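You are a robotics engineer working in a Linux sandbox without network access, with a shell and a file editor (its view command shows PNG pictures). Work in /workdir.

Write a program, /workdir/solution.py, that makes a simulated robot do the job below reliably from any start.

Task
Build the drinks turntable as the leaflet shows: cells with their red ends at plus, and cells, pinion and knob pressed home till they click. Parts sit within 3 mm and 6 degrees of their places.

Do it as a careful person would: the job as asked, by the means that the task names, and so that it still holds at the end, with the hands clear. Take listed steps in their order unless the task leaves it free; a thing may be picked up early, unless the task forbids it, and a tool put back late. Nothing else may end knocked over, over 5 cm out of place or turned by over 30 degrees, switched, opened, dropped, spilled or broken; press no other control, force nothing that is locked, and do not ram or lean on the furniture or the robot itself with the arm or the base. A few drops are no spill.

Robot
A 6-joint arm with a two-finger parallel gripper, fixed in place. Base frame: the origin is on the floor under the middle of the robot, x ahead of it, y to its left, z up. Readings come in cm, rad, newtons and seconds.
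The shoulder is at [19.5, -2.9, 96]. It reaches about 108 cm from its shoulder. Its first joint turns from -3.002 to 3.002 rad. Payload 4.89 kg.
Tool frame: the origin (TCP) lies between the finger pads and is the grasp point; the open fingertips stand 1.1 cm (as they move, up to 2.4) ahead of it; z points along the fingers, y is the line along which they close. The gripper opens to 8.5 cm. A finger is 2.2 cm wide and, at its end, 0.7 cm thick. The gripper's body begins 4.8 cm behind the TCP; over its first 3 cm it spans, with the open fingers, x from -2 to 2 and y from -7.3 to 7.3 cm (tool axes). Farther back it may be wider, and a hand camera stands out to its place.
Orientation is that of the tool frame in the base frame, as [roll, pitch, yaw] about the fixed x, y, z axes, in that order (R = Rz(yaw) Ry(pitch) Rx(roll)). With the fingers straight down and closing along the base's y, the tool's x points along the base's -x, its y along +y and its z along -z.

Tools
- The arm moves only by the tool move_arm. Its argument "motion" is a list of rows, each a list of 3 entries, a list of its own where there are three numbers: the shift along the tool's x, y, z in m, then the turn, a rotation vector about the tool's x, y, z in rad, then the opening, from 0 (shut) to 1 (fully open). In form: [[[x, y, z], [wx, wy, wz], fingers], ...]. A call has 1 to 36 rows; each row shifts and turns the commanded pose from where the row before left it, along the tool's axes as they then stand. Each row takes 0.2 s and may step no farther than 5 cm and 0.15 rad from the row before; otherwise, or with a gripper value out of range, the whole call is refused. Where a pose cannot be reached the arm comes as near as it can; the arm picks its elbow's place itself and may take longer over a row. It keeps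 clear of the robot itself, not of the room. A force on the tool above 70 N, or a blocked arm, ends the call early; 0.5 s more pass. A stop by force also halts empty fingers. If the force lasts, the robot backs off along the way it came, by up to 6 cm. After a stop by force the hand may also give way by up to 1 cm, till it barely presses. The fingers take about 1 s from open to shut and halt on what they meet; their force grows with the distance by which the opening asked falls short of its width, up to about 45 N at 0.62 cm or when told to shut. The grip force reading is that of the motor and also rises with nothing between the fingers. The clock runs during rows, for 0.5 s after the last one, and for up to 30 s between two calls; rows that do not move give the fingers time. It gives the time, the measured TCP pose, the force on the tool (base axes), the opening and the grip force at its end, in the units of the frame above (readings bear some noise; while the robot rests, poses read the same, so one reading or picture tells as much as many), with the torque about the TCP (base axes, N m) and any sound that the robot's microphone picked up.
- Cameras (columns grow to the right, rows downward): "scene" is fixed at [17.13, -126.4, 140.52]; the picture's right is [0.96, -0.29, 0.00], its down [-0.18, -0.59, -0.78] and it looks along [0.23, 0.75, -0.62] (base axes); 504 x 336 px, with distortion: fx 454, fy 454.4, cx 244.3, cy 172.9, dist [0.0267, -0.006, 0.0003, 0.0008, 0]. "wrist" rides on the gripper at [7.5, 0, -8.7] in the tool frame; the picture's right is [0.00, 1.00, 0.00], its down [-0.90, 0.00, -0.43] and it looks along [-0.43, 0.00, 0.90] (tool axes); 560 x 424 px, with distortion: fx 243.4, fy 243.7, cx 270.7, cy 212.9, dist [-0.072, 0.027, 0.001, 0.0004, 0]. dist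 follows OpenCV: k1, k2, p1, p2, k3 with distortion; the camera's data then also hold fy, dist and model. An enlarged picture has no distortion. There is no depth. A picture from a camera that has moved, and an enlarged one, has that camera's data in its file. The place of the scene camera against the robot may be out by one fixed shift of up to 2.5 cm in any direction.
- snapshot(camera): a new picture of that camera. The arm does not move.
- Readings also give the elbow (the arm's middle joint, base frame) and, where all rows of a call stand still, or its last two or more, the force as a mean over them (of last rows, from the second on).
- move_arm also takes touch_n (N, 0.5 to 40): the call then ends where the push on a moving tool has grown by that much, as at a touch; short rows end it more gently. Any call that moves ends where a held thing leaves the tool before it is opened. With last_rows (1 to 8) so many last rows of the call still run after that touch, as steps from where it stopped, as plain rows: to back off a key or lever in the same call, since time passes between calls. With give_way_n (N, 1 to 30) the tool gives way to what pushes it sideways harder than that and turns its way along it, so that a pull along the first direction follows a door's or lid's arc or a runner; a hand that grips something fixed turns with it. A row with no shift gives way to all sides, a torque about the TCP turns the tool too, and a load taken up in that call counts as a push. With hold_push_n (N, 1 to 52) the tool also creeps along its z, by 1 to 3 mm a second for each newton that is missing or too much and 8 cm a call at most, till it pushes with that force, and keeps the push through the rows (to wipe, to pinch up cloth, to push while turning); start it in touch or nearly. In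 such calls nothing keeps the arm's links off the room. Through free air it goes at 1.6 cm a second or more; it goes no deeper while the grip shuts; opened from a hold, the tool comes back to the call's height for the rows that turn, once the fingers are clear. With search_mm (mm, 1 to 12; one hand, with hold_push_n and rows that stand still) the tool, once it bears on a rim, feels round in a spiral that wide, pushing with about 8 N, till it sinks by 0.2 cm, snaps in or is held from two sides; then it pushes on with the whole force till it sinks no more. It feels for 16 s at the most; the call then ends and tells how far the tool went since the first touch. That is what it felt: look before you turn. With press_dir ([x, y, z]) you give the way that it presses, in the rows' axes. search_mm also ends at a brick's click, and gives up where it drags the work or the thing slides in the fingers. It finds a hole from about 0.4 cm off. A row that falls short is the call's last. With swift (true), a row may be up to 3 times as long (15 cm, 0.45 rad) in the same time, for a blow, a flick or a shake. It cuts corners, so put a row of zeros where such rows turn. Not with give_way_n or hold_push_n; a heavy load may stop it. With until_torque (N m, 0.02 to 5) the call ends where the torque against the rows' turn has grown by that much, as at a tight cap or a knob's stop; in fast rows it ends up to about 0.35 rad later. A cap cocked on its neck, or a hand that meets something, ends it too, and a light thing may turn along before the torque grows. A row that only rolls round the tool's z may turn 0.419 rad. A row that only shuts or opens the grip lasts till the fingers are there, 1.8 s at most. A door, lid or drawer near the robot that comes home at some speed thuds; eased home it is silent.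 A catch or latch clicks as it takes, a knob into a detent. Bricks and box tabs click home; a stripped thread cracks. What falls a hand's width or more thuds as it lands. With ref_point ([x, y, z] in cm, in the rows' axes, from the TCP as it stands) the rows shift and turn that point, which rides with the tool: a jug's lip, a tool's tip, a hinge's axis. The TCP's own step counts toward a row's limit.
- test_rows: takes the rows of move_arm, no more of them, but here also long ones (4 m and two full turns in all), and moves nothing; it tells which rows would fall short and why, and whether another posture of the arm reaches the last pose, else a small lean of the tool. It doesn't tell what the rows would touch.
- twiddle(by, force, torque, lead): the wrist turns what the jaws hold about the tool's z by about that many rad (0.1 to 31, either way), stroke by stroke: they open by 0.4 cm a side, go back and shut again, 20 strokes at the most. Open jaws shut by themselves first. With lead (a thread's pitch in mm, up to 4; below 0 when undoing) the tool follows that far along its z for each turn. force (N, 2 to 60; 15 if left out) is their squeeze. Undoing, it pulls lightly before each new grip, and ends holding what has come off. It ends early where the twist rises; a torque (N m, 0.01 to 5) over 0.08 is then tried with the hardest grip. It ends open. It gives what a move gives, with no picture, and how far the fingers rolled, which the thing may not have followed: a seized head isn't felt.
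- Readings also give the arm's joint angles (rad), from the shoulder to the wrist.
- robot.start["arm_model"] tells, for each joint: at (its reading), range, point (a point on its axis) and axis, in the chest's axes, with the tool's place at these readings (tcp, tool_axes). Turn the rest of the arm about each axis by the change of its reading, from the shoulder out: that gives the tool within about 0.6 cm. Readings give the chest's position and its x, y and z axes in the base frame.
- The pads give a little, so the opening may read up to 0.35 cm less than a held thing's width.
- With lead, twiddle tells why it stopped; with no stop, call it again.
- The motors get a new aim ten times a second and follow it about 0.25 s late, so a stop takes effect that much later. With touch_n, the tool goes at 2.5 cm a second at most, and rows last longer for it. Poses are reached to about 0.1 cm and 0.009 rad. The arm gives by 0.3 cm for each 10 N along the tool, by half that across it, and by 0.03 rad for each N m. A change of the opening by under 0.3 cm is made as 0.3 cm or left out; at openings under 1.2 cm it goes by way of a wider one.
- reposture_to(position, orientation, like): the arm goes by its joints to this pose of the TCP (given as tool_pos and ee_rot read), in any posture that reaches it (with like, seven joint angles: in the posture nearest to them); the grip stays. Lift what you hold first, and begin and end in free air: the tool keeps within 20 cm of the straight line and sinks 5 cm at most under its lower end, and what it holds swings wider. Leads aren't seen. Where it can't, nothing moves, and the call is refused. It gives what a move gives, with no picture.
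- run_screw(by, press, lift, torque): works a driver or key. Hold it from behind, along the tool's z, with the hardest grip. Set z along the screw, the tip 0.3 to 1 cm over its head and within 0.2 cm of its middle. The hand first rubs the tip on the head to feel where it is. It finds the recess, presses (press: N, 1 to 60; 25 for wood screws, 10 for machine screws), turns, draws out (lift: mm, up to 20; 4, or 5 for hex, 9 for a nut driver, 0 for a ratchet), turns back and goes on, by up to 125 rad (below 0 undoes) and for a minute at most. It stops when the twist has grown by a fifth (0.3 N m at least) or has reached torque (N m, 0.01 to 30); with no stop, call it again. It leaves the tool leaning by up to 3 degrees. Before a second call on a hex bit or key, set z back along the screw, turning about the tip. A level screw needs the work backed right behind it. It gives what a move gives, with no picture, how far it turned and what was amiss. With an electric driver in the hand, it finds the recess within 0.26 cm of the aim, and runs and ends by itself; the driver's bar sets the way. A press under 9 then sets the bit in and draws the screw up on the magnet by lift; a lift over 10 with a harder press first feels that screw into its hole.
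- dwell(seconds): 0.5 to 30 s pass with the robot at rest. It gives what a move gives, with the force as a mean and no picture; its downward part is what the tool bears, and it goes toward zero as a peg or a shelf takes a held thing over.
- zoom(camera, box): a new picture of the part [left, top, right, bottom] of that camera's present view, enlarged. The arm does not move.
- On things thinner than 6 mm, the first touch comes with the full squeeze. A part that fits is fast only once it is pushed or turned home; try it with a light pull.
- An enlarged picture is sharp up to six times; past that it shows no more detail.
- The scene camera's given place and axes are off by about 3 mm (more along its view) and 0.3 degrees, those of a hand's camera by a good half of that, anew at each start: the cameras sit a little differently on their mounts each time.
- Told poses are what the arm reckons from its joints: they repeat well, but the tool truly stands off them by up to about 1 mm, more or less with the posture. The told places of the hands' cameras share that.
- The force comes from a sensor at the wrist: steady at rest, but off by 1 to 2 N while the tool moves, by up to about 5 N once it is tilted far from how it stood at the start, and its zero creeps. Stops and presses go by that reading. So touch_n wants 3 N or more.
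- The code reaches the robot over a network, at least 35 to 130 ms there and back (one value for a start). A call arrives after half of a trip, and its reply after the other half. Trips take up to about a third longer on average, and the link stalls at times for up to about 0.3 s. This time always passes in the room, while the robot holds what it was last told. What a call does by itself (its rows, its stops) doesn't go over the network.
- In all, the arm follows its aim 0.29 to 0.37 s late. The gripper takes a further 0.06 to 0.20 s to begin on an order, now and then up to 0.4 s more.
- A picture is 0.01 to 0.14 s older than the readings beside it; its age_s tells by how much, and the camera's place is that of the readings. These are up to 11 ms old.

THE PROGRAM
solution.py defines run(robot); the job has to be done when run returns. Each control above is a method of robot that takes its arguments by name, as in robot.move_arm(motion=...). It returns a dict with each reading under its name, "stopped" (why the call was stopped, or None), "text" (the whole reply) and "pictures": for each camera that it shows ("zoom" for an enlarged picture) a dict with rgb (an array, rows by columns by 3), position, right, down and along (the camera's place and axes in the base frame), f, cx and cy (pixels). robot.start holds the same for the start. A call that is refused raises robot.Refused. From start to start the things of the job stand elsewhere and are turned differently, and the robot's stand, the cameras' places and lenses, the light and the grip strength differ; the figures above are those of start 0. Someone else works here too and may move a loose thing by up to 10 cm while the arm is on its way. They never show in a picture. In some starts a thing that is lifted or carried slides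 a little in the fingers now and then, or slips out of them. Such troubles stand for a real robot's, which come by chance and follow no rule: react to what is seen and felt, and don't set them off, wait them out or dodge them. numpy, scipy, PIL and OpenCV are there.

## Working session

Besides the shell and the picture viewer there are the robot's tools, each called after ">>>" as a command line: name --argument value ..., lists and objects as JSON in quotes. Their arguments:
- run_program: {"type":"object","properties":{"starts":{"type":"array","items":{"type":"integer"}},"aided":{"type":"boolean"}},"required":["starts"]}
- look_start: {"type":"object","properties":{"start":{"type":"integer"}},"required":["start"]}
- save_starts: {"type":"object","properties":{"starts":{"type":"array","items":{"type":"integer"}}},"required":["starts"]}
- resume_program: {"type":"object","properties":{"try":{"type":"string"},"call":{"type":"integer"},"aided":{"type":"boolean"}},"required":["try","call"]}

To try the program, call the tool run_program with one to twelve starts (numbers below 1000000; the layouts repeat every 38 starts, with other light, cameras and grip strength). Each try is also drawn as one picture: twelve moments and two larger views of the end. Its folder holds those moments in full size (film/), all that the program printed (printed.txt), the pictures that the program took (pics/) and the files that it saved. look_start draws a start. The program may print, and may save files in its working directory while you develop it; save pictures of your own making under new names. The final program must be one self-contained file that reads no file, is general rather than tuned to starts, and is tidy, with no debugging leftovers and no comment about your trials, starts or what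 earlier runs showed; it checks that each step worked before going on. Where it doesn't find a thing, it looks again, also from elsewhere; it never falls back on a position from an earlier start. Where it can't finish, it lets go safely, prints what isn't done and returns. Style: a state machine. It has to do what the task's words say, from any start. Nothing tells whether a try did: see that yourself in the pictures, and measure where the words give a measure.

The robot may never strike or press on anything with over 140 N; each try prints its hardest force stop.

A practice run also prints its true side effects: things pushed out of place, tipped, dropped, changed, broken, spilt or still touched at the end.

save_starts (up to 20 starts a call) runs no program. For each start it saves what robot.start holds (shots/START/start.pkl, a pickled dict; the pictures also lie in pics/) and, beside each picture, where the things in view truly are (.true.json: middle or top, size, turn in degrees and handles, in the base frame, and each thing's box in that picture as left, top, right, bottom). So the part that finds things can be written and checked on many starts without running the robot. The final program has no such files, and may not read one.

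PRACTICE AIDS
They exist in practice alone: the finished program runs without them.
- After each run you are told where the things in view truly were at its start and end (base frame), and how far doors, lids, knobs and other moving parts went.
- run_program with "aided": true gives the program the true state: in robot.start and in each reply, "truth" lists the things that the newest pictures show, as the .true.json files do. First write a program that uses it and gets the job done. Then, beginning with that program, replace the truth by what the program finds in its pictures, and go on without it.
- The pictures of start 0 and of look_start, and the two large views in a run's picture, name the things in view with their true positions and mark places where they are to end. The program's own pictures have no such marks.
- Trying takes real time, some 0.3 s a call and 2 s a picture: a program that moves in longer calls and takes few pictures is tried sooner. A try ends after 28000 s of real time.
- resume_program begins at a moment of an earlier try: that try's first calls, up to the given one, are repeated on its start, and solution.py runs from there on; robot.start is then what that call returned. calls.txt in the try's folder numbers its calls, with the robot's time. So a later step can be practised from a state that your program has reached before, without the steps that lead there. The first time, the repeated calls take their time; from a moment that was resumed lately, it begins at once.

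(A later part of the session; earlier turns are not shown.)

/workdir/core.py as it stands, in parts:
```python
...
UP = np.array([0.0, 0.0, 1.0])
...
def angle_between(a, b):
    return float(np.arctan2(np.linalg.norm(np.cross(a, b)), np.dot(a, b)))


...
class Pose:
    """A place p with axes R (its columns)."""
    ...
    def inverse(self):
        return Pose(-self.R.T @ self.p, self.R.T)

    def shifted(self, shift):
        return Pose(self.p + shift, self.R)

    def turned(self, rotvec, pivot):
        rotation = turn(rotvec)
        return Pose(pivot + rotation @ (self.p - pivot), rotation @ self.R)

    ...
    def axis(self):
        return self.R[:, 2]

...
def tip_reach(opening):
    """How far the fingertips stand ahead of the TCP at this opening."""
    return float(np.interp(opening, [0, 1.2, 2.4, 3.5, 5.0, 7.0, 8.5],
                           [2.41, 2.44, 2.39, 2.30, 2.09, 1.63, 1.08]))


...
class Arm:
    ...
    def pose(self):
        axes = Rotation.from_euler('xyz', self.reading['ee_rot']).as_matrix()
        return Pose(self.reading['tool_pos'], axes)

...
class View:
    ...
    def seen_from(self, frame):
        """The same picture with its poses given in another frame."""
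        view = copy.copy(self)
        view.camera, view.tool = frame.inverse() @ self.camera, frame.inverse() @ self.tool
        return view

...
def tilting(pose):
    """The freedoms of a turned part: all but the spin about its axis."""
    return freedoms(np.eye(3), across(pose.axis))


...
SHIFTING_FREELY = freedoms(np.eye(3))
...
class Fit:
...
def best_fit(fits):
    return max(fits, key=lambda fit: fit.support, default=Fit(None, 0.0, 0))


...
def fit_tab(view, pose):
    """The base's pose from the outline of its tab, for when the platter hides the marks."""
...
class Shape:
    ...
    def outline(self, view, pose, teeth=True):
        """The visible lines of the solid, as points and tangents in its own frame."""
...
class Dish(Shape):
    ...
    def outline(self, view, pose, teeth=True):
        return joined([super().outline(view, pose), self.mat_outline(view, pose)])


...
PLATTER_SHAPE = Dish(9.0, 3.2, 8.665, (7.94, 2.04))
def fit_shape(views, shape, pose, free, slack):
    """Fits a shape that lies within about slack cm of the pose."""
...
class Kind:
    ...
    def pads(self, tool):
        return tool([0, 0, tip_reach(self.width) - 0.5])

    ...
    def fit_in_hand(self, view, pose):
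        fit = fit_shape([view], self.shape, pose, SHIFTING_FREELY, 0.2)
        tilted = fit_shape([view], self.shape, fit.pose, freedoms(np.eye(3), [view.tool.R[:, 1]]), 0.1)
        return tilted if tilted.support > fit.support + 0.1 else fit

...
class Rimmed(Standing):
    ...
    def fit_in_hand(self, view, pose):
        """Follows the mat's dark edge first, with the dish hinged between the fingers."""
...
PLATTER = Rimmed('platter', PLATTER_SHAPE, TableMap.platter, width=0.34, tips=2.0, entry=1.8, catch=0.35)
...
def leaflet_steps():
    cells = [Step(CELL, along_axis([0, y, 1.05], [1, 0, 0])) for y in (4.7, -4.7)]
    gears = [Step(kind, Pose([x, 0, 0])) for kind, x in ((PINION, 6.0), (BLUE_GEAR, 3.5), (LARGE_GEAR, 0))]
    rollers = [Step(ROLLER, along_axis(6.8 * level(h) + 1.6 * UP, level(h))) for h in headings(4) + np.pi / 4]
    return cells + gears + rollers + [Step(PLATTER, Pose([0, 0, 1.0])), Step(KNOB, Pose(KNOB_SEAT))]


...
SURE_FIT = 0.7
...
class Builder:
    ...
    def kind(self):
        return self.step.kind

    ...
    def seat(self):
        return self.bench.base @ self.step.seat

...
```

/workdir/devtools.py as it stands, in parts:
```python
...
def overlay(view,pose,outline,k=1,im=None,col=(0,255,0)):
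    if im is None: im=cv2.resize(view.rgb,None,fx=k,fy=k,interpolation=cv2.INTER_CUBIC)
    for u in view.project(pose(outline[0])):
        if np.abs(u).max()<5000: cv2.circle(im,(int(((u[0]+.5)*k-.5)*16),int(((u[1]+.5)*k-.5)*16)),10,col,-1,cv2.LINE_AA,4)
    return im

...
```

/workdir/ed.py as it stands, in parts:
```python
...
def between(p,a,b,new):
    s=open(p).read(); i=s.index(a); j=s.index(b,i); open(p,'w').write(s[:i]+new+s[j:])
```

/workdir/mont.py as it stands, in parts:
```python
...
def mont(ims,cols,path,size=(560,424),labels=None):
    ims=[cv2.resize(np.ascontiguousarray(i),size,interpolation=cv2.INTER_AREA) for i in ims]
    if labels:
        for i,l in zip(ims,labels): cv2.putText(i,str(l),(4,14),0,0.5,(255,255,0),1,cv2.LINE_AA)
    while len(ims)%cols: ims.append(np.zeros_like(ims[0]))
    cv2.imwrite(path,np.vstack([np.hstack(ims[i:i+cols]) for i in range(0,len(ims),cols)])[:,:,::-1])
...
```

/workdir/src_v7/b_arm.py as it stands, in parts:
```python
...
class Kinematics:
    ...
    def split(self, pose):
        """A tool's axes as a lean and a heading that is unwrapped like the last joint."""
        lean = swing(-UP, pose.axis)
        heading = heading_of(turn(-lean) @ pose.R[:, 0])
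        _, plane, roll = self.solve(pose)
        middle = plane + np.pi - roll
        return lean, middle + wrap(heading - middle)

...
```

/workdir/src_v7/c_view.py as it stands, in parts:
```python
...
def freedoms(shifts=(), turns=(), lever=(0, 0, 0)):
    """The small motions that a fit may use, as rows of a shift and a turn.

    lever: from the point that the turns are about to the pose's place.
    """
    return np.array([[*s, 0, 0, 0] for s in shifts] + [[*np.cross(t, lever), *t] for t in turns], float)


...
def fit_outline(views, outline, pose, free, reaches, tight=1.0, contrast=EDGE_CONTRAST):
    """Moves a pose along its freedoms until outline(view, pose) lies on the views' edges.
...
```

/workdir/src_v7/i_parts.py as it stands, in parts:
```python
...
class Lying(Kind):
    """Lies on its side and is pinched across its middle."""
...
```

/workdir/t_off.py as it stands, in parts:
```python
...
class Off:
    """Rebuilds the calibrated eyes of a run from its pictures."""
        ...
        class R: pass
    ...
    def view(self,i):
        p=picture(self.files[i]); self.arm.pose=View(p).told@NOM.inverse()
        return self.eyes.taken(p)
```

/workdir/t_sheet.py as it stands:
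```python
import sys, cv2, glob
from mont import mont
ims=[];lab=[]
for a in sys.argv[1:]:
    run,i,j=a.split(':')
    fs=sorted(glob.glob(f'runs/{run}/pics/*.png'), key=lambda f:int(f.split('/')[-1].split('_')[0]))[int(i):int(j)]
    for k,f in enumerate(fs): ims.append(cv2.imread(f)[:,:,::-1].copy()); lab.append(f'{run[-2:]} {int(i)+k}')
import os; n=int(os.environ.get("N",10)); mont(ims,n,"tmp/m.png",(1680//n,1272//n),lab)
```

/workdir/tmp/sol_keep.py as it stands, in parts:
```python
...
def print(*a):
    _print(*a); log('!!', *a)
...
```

View /workdir/tmp/m.png

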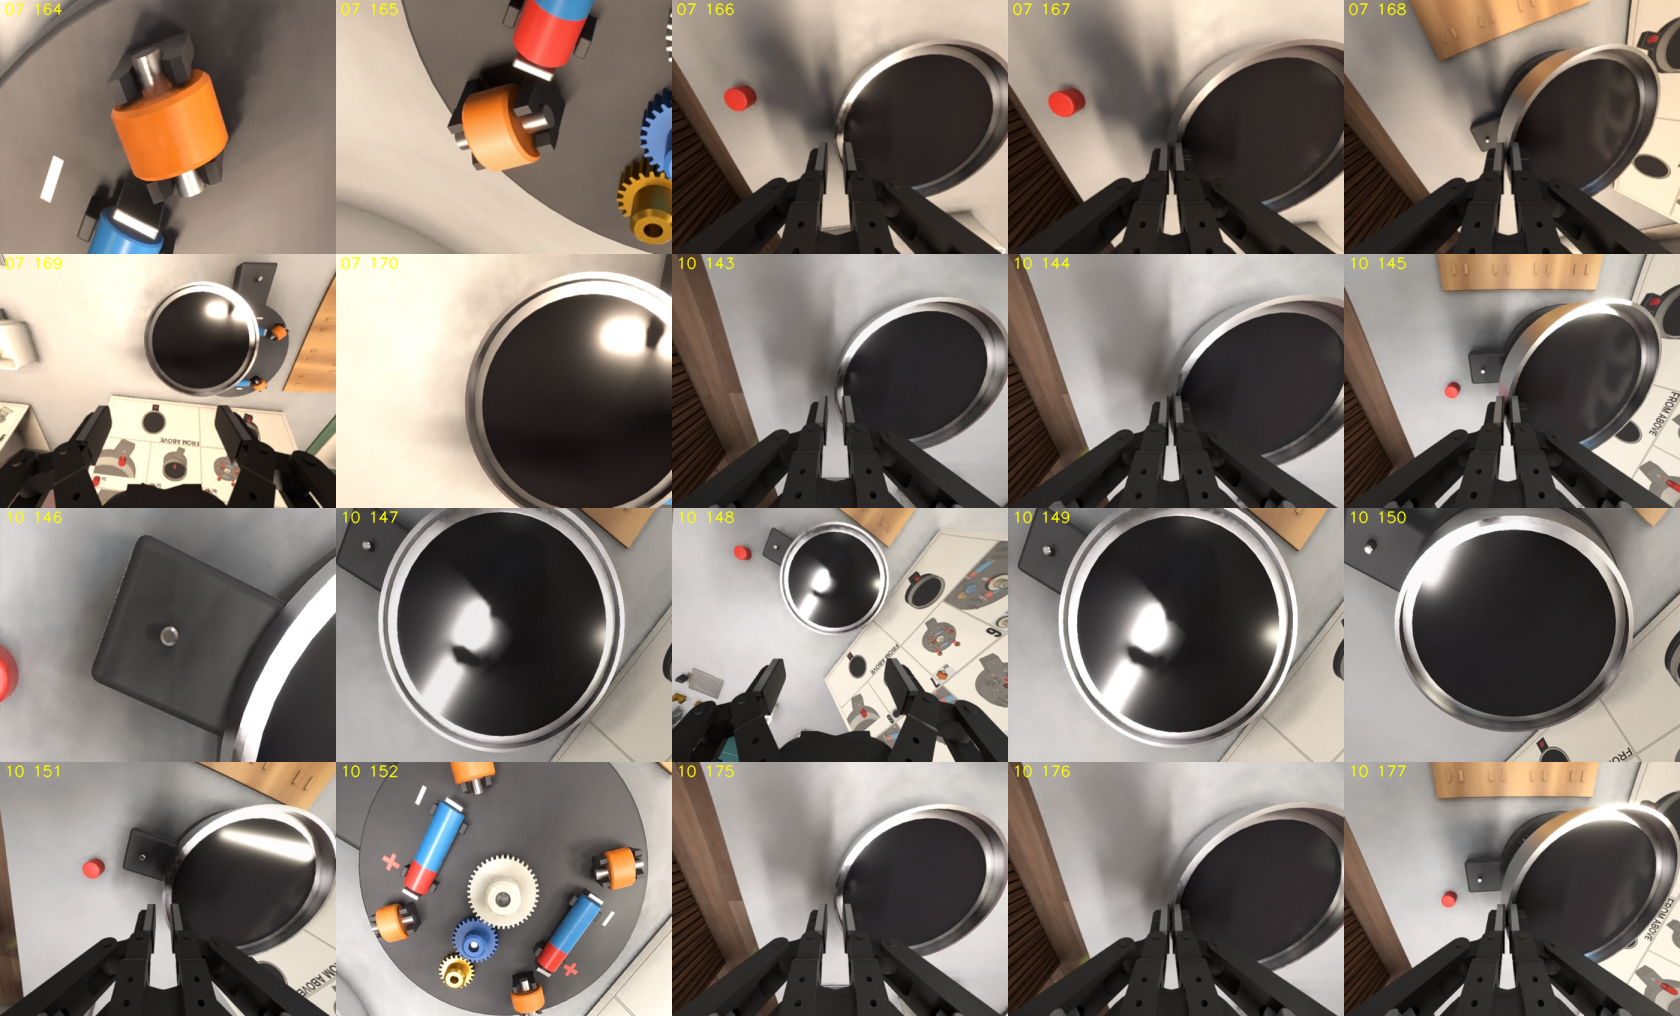

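```bash
cd /workdir; cat > t_tmp.py <<'P'
from t_off import *
import core; core.log=core.keep=lambda *a:None
ims=[]
def inhand(o,i,held):
    o.arm.opening=0.3; view=o.view(i); kind=PLATTER
    expected,(_,y,z)=view.tool@held,view.tool.R.T
    fit=Fit(expected,0,0)
    for pitch,slide in itertools.product((0,0.15,-0.15,0.3,-0.3),(0,0.3,0.6,-0.3)):
        guess=expected.turned(pitch*y,kind.pads(view.tool)).shifted(slide*z)
        fit=best_fit([fit,kind.fit_in_hand(view,guess)])
        if fit.support>SURE_FIT: break
    h=view.tool.inverse()@fit.pose
    print(i,h.p.round(2),h.axis.round(3),round(fit.support,2),'tool z',view.tool.p[2].round(2),view.tool.axis.round(2), 'rim point', h.inverse()([0,0,tip_reach(0.34)]).round(2))
    ims.append(overlay(view,fit.pose,kind.shape.outline(view,fit.pose),2)[100:760,460:]); return h
h0=Pose([0,8.83,4.4],np.diag([1,-1,-1.]))
o=Off('040_start107',[57.2,-59.0,76.4],-85)
h=inhand(o,167,h0); inhand(o,168,h)
o=Off('040_start110',[58.4,-60.3,76.4],-89)
h=inhand(o,144,h0); inhand(o,145,h)
h=inhand(o,176,h0); inhand(o,177,h)
o.arm.opening=8.5
st=leaflet_steps()[9]; base=fit_tab(o.view(146),o.true); print(base.support,(base.pose.p-o.true.p).round(2),np.degrees(base.pose.heading-o.true.heading)); base=base.pose
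for i in (147,179):
    v=o.view(i).seen_from(base)
    sh=best_fit([fit_shape([v],PLATTER_SHAPE,st.seat,SHIFTING_FREELY,0.25)])
    for s,sl in ((sh.pose,0.15),(st.seat,0.25)):
        f=fit_shape([v],PLATTER_SHAPE,s,tilting(st.seat),sl); print(i,f.support,(f.pose(PLATTER_SHAPE.middle)-st.seat(PLATTER_SHAPE.middle)).round(2),np.degrees(angle_between(f.pose.axis,UP)))
    ims.append(overlay(v,f.pose,PLATTER_SHAPE.outline(v,f.pose),2))
mont(ims,4,'tmp/m.png',(440,440))
P
python3 t_tmp.py; grep -h "in hand" runs/03[3467]*/log.txt | grep " -\?[89]\.[0-9]* " | awk 'NR%2==0' | cut -c1-110 | head -40
```

```text
167 [-0.25  8.63  5.08] [ 0.003  0.067 -0.998] 0.86 tool z 79.76 [-0.01  0.   -1.  ] rim point [0.22 8.79 2.07]
168 [-0.32  6.95  6.17] [-0.024  0.305 -0.952] 0.47 tool z 89.47 [ 0.07 -0.01 -1.  ] rim point [0.44 7.76 1.44]
144 [-0.14  8.69  4.79] [ 0.003  0.046 -0.999] 0.85 tool z 79.72 [ 0.  0. -1.] rim point [0.05 8.79 1.97]
145 [-0.2   7.82  6.72] [ 0.013  0.254 -0.967] 0.81 tool z 89.53 [ 0.05  0.01 -1.  ] rim point [0.08 8.66 2.17]
176 [-0.05  8.59  5.03] [-0.001  0.073 -0.997] 0.89 tool z 79.69 [-0. -0. -1.] rim point [0.05 8.76 1.98]
177 [-0.05  8.17  5.95] [ 0.002  0.181 -0.983] 0.82 tool z 89.37 [ 0.07 -0.   -1.  ] rim point [0.24 8.67 2.  ]
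0.7017543859649122 [0.08 0.2  0.  ] 0.7032392582416928
147 0.3587962962962963 [ 0.02  0.16 -0.01] 3.528008000236934
147 0.5829493087557603 [ 0.11 -0.01 -0.54] 3.794091035992608
179 0.9426605504587156 [0.16 0.08 0.02] 0.21756783397838403
179 0.944954128440367 [0.16 0.08 0.02] 0.21433105723072376
 668.8 in hand [0.034 8.723 4.752] [ 0.003  0.039 -0.999] was [0.037 8.74  4.714] 0.79 262
 636.9 in hand [0.116 8.685 4.781] [ 0.002  0.04  -0.999] was [0.071 8.712 4.735] 0.76 271
 669.6 in hand [-0.611  8.654  4.926] [ 0.271  0.085 -0.959] was [-0.297  8.733  4.921] 0.36 296
 761.4 in hand [7.00e-03 8.72e+00 4.92e+00] [-0.003  0.048 -0.999] was [-0.01   8.71   4.891] 0.82 284
 611.0 in hand [-0.013  8.696  4.765] [-0.004  0.038 -0.999] was [-0.017  8.711  4.727] 0.75 262
 670.7 in hand [ 0.051 -8.737  4.724] [ 0.002 -0.032 -0.999] was [ 0.041 -8.757  4.698] 0.77 246
 682.7 in hand [ 0.175 -8.745  4.691] [ 0.001 -0.028 -1.   ] was [ 0.176 -8.776  4.677] 0.82 240
 644.4 in hand [0.11  8.56  5.026] [-0.005  0.074 -0.997] was [0.108 8.564 5.083] 0.81 296
 630.0 in hand [ 0.109 -8.714  4.722] [-0.004 -0.037 -0.999] was [ 0.091 -8.775  4.751] 0.77 251
 626.6 in hand [-0.125  8.709  4.7  ] [-0.008  0.034 -0.999] was [-0.155  8.73   4.7  ] 0.77 260
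 639.4 in hand [0.277 8.655 4.856] [ 0.001  0.051 -0.999] was [0.306 8.663 4.83 ] 0.83 277
 609.2 in hand [0.372 8.641 4.834] [-0.008  0.045 -0.999] was [0.356 8.654 4.797] 0.79 280
 675.5 in hand [-0.269  8.72   4.934] [-0.014  0.048 -0.999] was [-0.278  8.743  4.905] 0.8 295
 655.3 in hand [-0.091  8.692  4.681] [-0.004  0.031 -1.   ] was [-0.094  8.716  4.647] 0.83 273
 705.0 in hand [-0.071 -8.701  4.806] [ 0.002 -0.036 -0.999] was [-0.077 -8.721  4.799] 0.76 234
 678.1 in hand [-0.287  8.662  4.686] [-0.007  0.033 -0.999] was [-0.295  8.699  4.691] 0.84 263
 621.4 in hand [-0.191  8.679  4.725] [-0.002  0.036 -0.999] was [-0.212  8.679  4.694] 0.8 253
 625.6 in hand [ 0.303 -8.261  5.92 ] [-0.002 -0.163 -0.987] was [ 0.287 -8.597  5.198] 0.82 340
 667.5 in hand [0.25  8.646 5.109] [ 0.007  0.055 -0.998] was [0.164 8.735 4.756] 0.78 292
 659.4 in hand [0.084 8.572 5.097] [-0.001  0.076 -0.997] was [0.07  8.695 4.843] 0.81 284
 629.5 in hand [0.249 8.716 4.702] [ 0.006  0.034 -0.999] was [0.237 8.74  4.682] 0.78 263
 639.7 in hand [-0.204 -8.618  5.071] [-0.016 -0.053 -0.998] was [-0.276 -8.699  4.795] 0.81 252
 661.6 in hand [-0.114  8.697  4.712] [-0.008  0.03  -1.   ] was [-0.124  8.712  4.68 ] 0.83 264
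 603.3 in hand [-0.072  8.736  4.755] [ 0.003  0.032 -0.999] was [-0.065  8.741  4.693] 0.81 278
 630.3 in hand [-5.00e-03 -8.77e+00  4.84e+00] [-0.002 -0.032 -0.999] was [-0.015 -8.799  4.824] 0.75 257
 674.9 in hand [-0.213  8.595  5.121] [ 0.001  0.077 -0.997] was [-0.096  8.677  4.666] 0.82 307
 611.2 in hand [ 0.359 -8.65   4.979] [ 0.001 -0.06  -0.998] was [ 0.035 -8.724  4.705] 0.84 261
 627.8 in hand [-0.156  8.671  4.689] [ 0.001  0.038 -0.999] was [-0.038  8.708  4.579] 0.81 263
 627.3 in hand [ 3.000e-03 -8.763e+00  4.707e+00] [ 0.003 -0.03  -1.   ] was [-0.088 -8.808  4.684] 0.82 245
 606.6 in hand [0.155 8.689 4.703] [-0.001  0.031 -1.   ] was [0.155 8.718 4.686] 0.77 273
 635.7 in hand [0.349 8.673 4.719] [-0.003  0.036 -0.999] was [0.346 8.692 4.678] 0.78 262
 655.1 in hand [-0.273  8.661  4.855] [-0.014  0.049 -0.999] was [-0.267  8.687  4.817] 0.9 272
 642.6 in hand [-0.21   8.688  4.886] [-0.001  0.052 -0.999] was [-0.18   8.709  4.805] 0.82 274
```

View /workdir/tmp/m.png

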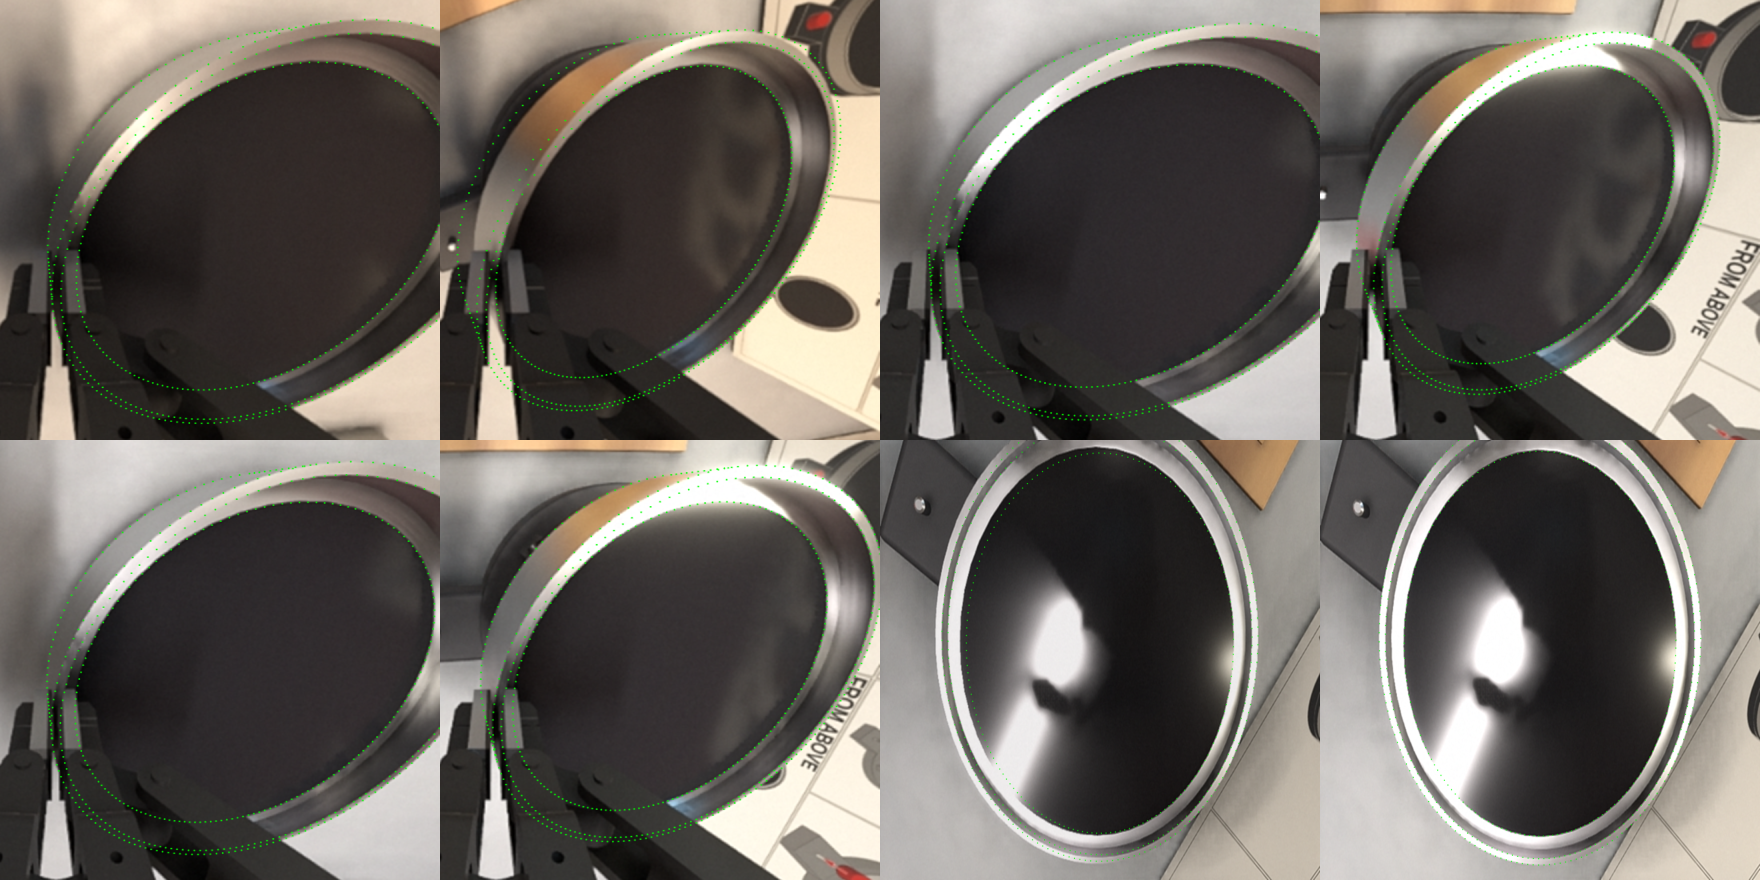

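```bash
cd /workdir; python3 - <<'P'
from ed import *
between('src/i_parts.py', '''    def fit_in_hand(self, view, pose):
        """Follows the mat's dark edge first, with the dish hinged''', '\n\nclass Lying(Kind)', '''    def fit_in_hand(self, view, pose):
        """Follows the mat's dark edge first, with the dish hinged between the fingers."""
        shape, pads, (x, y, z) = self.shape, self.pads(view.tool), view.tool.R.T
        hinge, fits = x * np.sign(np.cross(UP, pose.p - pads) @ x), []
        for sag in (0, 0.03, -0.03, 0.08, 0.14, -0.08, 0.2, 0.26, -0.14, 0.32, 0.4, 0.48):
            guess = pose.turned(sag * hinge, pads)
            for shifts, turns, reaches in (([], [x, z], [12, 6]), ([z], [x, y, z], [6, 3])):
                free = freedoms(shifts, turns, guess.p - pads)
                guess = fit_outline([view], shape.mat_outline, guess, free, reaches, contrast=0.06).pose
            fits.append(fit_outline([view], shape.outline, guess, freedoms(np.eye(3), [x, y]), [3, 3, 2, 2]))
            if len(fits) >= 3 and best_fit(fits).support > 0.72:
                break
        return best_fit(fits)
''')
P
sh mkcore.sh; python3 t_tmp.py | head -6; python3 - <<'P'
import glob, json
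calls=[l.split() for l in open('/workdir/runs/040_start107/calls.txt')]
shots=[c for c in calls if c[3] in ('snapshot','zoom')]
print(' '.join(f'{i+2}@{float(c[1]):.0f}{c[3][0]}' for i,c in enumerate(shots) if 800<float(c[1])<1190))
P
N=10 python3 t_sheet.py 040_start107:169:249
```

```text
167 [-0.25  8.63  5.08] [ 0.004  0.068 -0.998] 0.87 tool z 79.76 [-0.01  0.   -1.  ] rim point [0.04 8.8  2.07]
168 [-0.35  7.65  6.92] [ 0.011  0.294 -0.956] 0.85 tool z 89.47 [ 0.07 -0.01 -1.  ] rim point [0.09 8.64 2.06]
144 [-0.14  8.69  4.79] [ 0.003  0.046 -0.999] 0.85 tool z 79.72 [ 0.  0. -1.] rim point [0.05 8.79 1.97]
145 [-0.2   7.82  6.72] [ 0.013  0.254 -0.967] 0.81 tool z 89.53 [ 0.05  0.01 -1.  ] rim point [0.1  8.66 2.18]
176 [-0.05  8.59  5.03] [-0.001  0.073 -0.997] 0.89 tool z 79.69 [-0. -0. -1.] rim point [0.05 8.76 1.98]
177 [-0.05  8.17  5.95] [ 0.002  0.181 -0.983] 0.8 tool z 89.37 [ 0.07 -0.   -1.  ] rim point [0.08 8.67 2.  ]
169@807s 170@807z 171@811s 172@813s 173@815s 174@821s 175@822z 176@825z 177@832s 178@864z 179@868s 180@868z 181@871s 182@871z 183@874z 184@878s 185@878z 186@881z 187@889s 188@891s 189@893s 190@897s 191@899s 192@901s 193@906s 194@908s 195@910s 196@918s 197@920s 198@922s 199@928s 200@928z 201@932z 202@933z 203@933z 204@933z 205@933z 206@933z 207@933z 208@934z 209@934z 210@934z 211@936z 212@936z 213@937z 214@937z 215@937z 216@937z 217@937z 218@937z 219@938z 220@938z 221@950s 222@965s 223@972s 224@1006z 225@1009z 226@1011s 227@1011z 228@1014s 229@1016s 230@1018s 231@1024s 232@1024z 233@1028s 234@1030s 235@1032s 236@1036s 237@1038s 238@1040s 239@1044s 240@1046s 241@1049s 242@1058s 243@1058z 244@1060s 245@1060z 246@1063z 247@1071s 248@1099z 249@1103z 250@1106s 251@1110z 252@1113z 253@1113s 254@1118s 255@1121s 256@1125z 257@1128z 258@1130z 259@1134z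 260@1137s 261@1140z 262@1143z 263@1145z 264@1149z 265@1154s 266@1158s 267@1161z 268@1165z 269@1167z 270@1170z 271@1175s 272@1178s 273@1182z 274@1185z 275@1188z
```

View /workdir/tmp/m.png

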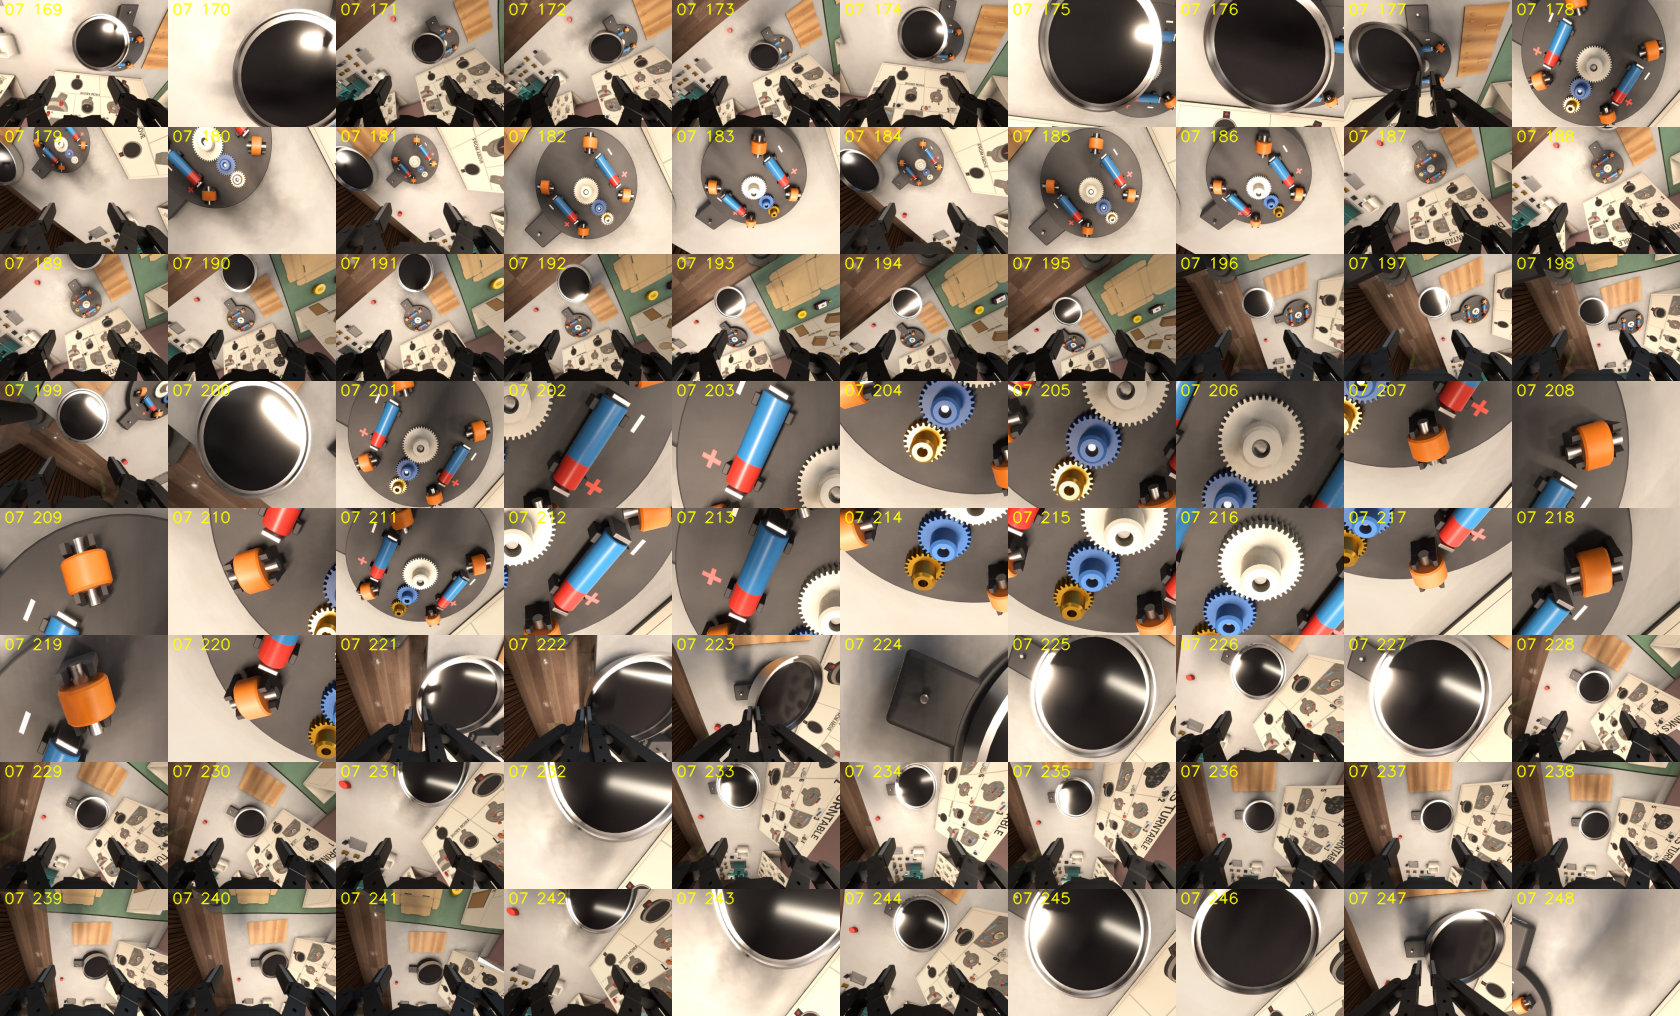

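```bash
cd /workdir && wc -l src/*.py && cat src/m_builder.py
```

```text
   110 src/a_geometry.py
   205 src/b_arm.py
   262 src/c_view.py
   171 src/d_base.py
   162 src/e_shapes.py
   105 src/f_eyes.py
   115 src/g_finder.py
   165 src/h_room.py
    22 src/head.py
   306 src/i_parts.py
   170 src/j_bench.py
   135 src/k_pilot.py
   263 src/l_lookout.py
   301 src/m_builder.py
  2492 total
# ---------------------------------------------------------------- the job

FEELING_FORCE = 6.0
FIRM_FORCE = 14.0
GRIPPED_FORCE = 25.0
PRESSING_FORCE = 55.0
MOST_SETBACKS = 24
MOST_BUMPS = 4


class State(enum.Enum):
    FIND_BASE = enum.auto()
    CALIBRATE = enum.auto()
    SURVEY = enum.auto()
    FIND_PART = enum.auto()
    INSPECT = enum.auto()
    GRASP = enum.auto()
    CARRY = enum.auto()
    INSERT = enum.auto()
    PRESS = enum.auto()
    CHECK = enum.auto()
    SET_DOWN = enum.auto()
    RECOVER = enum.auto()
    GIVE_UP = enum.auto()
    FINISH = enum.auto()
    DONE = enum.auto()


class Builder:
    """The state machine. Each state is a method that returns the next state.

    A Setback, a call that the robot refuses or a picture that can't be worked out leads to RECOVER.
    """

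    def __init__(self, robot):
        self.robot = robot
        self.arm = Arm(robot)
        self.bench = Bench()
        self.pilot = Pilot(self.arm, Eyes(robot, self.arm), self.bench)
        self.lookout = Lookout(robot, self.pilot)
        self.calibrated = False
        self.inspected = False
        self.surveys = 0
        self.grip = None
        self.fit_to_seat = False

    def run(self):
        state = State.FIND_BASE
        while state is not State.DONE:
            log('state', state.name)
            try:
                state = getattr(self, state.name.lower())()
            except (Setback, self.robot.Refused, ValueError, cv2.error) as trouble:
                state = self.retry(State.RECOVER, trouble)
        missing = [step.kind.name for step in self.bench.steps if step.seen is None]
        print('Not fitted: ' + ', '.join(missing) if missing else 'The turntable is built.')

    def retry(self, state, why):
        """Counts a setback and gives the state in which to try again, unless there have been too many."""
        print(f'{self.kind.name}: {why}')
        self.step.setbacks += 1
        if self.arm.bumps > MOST_BUMPS:
            self.step.setbacks = max(self.step.setbacks, MOST_SETBACKS + 1)
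        if self.step.setbacks <= MOST_SETBACKS:
            return state
        return State.GIVE_UP if self.step.setbacks <= MOST_SETBACKS + 3 else State.DONE

    @property
    def step(self):
        """The first step of the leaflet that is not done."""
        return next((step for step in self.bench.steps if step.seen is None), self.bench.steps[-1])

    @property
    def kind(self):
        return self.step.kind

    @property
    def seat(self):
        return self.bench.base @ self.step.seat

    # ------------------------------------------------------------ finding

    def find_base(self):
        if not self.lookout.find_base():
            return self.retry(State.FIND_BASE, 'the base is nowhere to be seen')
        return State.CHECK if self.calibrated else State.CALIBRATE

    def calibrate(self):
        self.calibrated = self.lookout.calibrate()
        return State.SURVEY if self.calibrated else self.retry(State.FIND_BASE, 'the views of the base disagree')

    def survey(self):
        self.surveys += 1
        self.lookout.survey(self.surveys - 1)
        return State.FIND_PART

    def find_part(self):
        """Looks at one likely spot after another. One that keeps giving trouble yields to the others."""
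        bench, swivel = self.bench, (0, 1.2, -1.2)[self.step.setbacks // 2 % 3]
        if bench.target and self.step.setbacks % 5 == 4:
            bench.tried.append(bench.target)
        for _ in range(8):
            spot = bench.next_spot(self.kind)
            if spot is None:
                break
            bench.tried.append(spot)
            likely = spot.score > 0.6
            if not bench.is_surveyed(spot.middle):
                self.lookout.look_round(spot.middle, swivel / 2)
                bench.tried.remove(spot)
            elif self.lookout.identify(spot, swivel):
                bench.tried.remove(spot)
                deck_shows = not bench.on_base(bench.target.middle, PLATTER_SHAPE.radius - 1)
                return State.INSPECT if self.kind is PLATTER and deck_shows else State.GRASP
            elif likely:
                self.lookout.look_round(spot.middle, swivel / 2)
        return self.retry(State.SURVEY, 'it is not where it was looked for')

    def inspect(self):
        """Looks at all the fitted parts once more before the platter covers them."""
        steps = self.bench.fitted
        pictures = self.lookout.seat_views(steps)
        if pictures is None:
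            return self.retry(State.FIND_BASE, 'the base is not where it was')
        for step, views in zip(steps, pictures):
            pose = pose_at_seat(step, views)
            if pose is None or not step.fits(pose):
                step.seen, step.clicked, self.bench.astray = None, False, True
        self.inspected = self.kind is PLATTER
        return State.GRASP if self.inspected else self.retry(State.CHECK, 'it has left its seat')

    # ------------------------------------------------------------ fitting

    def grasp(self):
        arm, bench, kind = self.arm, self.bench, self.kind
        grasp = self.pilot.grasp_for_seat(self.seat) if kind is not PLATTER or self.inspected else None
        self.fit_to_seat, self.inspected = grasp is not None, False
        self.grip = grasp = grasp or self.pilot.grasp_for_table()
        if grasp is None:
            bench.tried.append(bench.target)
            return self.retry(State.FIND_PART, 'there is no room or reach to take it')
        arm.width = grasp.opening
        self.pilot.travel(grasp.tool.shifted(3 * UP))
        rough = bench.target.pose
        if not self.lookout.measure_from_above():
            return self.retry(State.FIND_PART, 'it no longer lies where it was seen')
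        part = bench.target.pose
        self.take(grasp.tool.turned(swing(rough.axis, part.axis), rough.p).shifted(part.p - rough.p))
        return State.CARRY if self.fit_to_seat else self.retry(State.SET_DOWN, 'it has to be laid down anew')

    def take(self, tool):
        """Feels down to the tool pose, shuts the fingers on the target and lifts it a little."""
        arm, bench, kind = self.arm, self.bench, self.kind
        on_floor = kind is PLATTER
        arm.close_in(tool, 2.9, 2.0)
        touched = arm.feel_down(arm.pose.p[2] - tool.p[2] + 0.5 * on_floor)
        log('down', touched, (arm.pose.p - tool.p).round(2))
        if touched and arm.pose.p[2] > tool.p[2] + (0.3 if self.fit_to_seat else 0.55):
            raise Setback('the fingers met something on their way down')
        if touched:
            arm.nudge((-0.1 if on_floor else 0.12) * UP)
        arm.set_fingers(0)
        log('grip', arm.opening, arm.reading['grip_force'])
        if not self.grip.holds(arm.opening):
            raise Setback(f'the fingers shut to {arm.opening:.1f} cm')
        bench.held = kind.held_by(arm.pose, bench.target.pose)
        if not bench.on_base(bench.target.middle, kind.shape.radius):
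            bench.free.append((bench.ground(bench.target.middle), kind.shape.size))
        arm.rise(1.5, step=0.3)

    def carry(self):
        if self.kind is PLATTER:
            self.lookout.measure_in_hand()
        for looked_again in (False, True):
            _, place = self.pilot.best_place(self.kind, self.bench.held, self.seat, self.arm.aim)
            if place is None:
                return self.retry(State.SET_DOWN, 'there is no room or reach to seat it as it is held')
            self.pilot.travel(place.shifted((self.kind.entry + self.kind.hover) * UP))
            if self.kind is PLATTER or self.lookout.confirm_base(self.step) or looked_again:
                return State.INSERT
            if not self.lookout.sight_base():
                break
        return self.retry(State.SET_DOWN, 'the base is not where it was')

    def insert(self):
        """Lowers the part by feel; where it is stopped short, tries again a little to the side."""
        arm, bench, step, kind = self.arm, self.bench, self.step, self.kind
        self.lookout.measure_in_hand()
        place = kind.aligned(arm.aim.R, bench.held, self.seat)
        if np.isinf(self.pilot.strain(bench.things(), Hand(kind.width + 0.5), place, 0)):
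            return self.retry(State.SET_DOWN, 'it has slid too far in the fingers')
        mate = bench.steps[bench.steps.index(step) - 1]
        if kind.shape.teeth and mate.kind.shape.teeth:
            spin = meshing_turn(kind.shape, place @ bench.held, mate.kind.shape, bench.base @ mate.seen)
            place = place.turned(spin * UP, self.seat.p)
        arm.move(place.shifted((kind.entry + 0.9) * UP), step=1)
        clicks = arm.clicks

        def limit(gap):
            if gap > kind.catch or not kind.clicks:
                return FEELING_FORCE
            return FIRM_FORCE if arm.clicks > clicks else GRIPPED_FORCE

        for number, shift in enumerate([np.zeros(3)] + [0.13 * level(heading) for heading in headings(5)]):
            spin = 0.05 * number if kind.shape.teeth else 0
            arm.close_in(place.turned(spin * UP, self.seat.p).shifted(shift), kind.entry + 0.75, kind.entry + 0.15)
            log('entry', (arm.pose.p - place.p).round(2), place.axis.round(2))
            gap = arm.push_down(place.p[2], limit)
            log('inserted' if gap < kind.catch else '!! blocked', round(gap, 2), arm.clicks > clicks)
            if gap < kind.catch:
                step.clicked = arm.clicks > clicks
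                self.let_go(0.8)
                return State.PRESS if kind.clicks and not step.clicked else State.CHECK
        raise Setback(f'it stops {gap:.1f} cm above its seat')

    def let_go(self, room):
        self.arm.set_fingers(max(self.grip.width + room, 1.3))
        self.bench.note_let_go(self.arm.pose)
        self.arm.rise(3)

    def press(self):
        """Presses the part home with the shut fingertips."""
        arm, kind = self.arm, self.kind
        height = kind.shape.radius if isinstance(kind, Lying) else kind.shape.top
        tool = self.pilot.best_press(self.seat.p + height * UP)
        if tool is None:
            return self.retry(State.FIND_PART, 'there is no room or reach to press it')
        arm.width = 0
        self.pilot.travel(tool.shifted(2.5 * UP))
        arm.set_fingers(0)
        arm.close_in(tool, 2.0, kind.catch + 0.3)
        clicks = arm.clicks
        gap = arm.push_down(tool.p[2], lambda _: FIRM_FORCE if arm.clicks > clicks else PRESSING_FORCE)
        self.step.clicked = arm.clicks > clicks or abs(gap) < 0.2
        log('pressed', round(gap, 2), arm.clicks > clicks)
        arm.rise(3)
        return State.CHECK

    def check(self):
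        """Looks whether the part of this step sits in its seat."""
        bench, step = self.bench, self.step
        pictures = self.lookout.seat_views([step])
        if pictures is None:
            return self.retry(State.FIND_BASE, 'the base is not where it was')
        pose = pose_at_seat(step, pictures[0])
        if pose and step.fits(pose) and (step.clicked or not step.kind.clicks):
            bench.note_fitted(step, pose)
            return State.FINISH if len(bench.fitted) == len(bench.steps) else State.FIND_PART
        if pose and step.kind.clicks and step.fits(pose, step.kind.catch) and step.setbacks % 4 < 3:
            return self.retry(State.PRESS, 'it has not clicked home')
        step.clicked = False
        return self.retry(State.FIND_PART, 'it is not in its seat')

    # ------------------------------------------------------------ setbacks and the end

    def set_down(self):
        """Lays the held part on the table, to take it afresh."""
        arm, bench = self.arm, self.bench
        rest = self.pilot.best_rest() if self.step.setbacks <= MOST_SETBACKS + 1 else None
        if rest:
            self.pilot.travel(rest.shifted(2.5 * UP))
        log('set down', rest and (rest.p.round(1), rest.axis.round(2)))
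        arm.feel_down(arm.pose.p[2] - self.pilot.hand().hang(arm.pose.R) - bench.table + 0.5)
        self.let_go(1.3)
        if self.step.setbacks > MOST_SETBACKS:
            return State.FINISH
        if bench.on_base(bench.target.middle):
            return State.CHECK
        return State.FIND_PART if self.lookout.sight_base() else State.FIND_BASE

    def free_hand(self):
        """Finds out whether the fingers still hold the part, opens them if not, and backs off."""
        arm, bench = self.arm, self.bench
        arm.set_fingers(arm.width)
        if bench.held is not None and not self.grip.holds(arm.opening):
            bench.note_let_go(arm.pose)
        if bench.held is None:
            arm.set_fingers(max(arm.opening + 0.8, 1.3))
        arm.rise(2 if bench.held else 3.5)

    def recover(self):
        self.free_hand()
        target = self.bench.target
        if self.bench.held is not None:
            again = self.fit_to_seat and self.kind is not PLATTER and self.step.setbacks % 3 > 0
            return State.CARRY if again else State.SET_DOWN
        if not self.calibrated:
            return State.FIND_BASE
        return State.CHECK if target and self.bench.on_base(target.middle) else State.FIND_PART

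    def give_up(self):
        self.free_hand()
        return State.FINISH if self.bench.held is None else State.SET_DOWN

    def finish(self):
        self.arm.move(self.arm.aim.at_height(max(self.arm.aim.p[2], self.bench.table + 25)))
        return State.DONE


def run(robot):
    Builder(robot).run()
```

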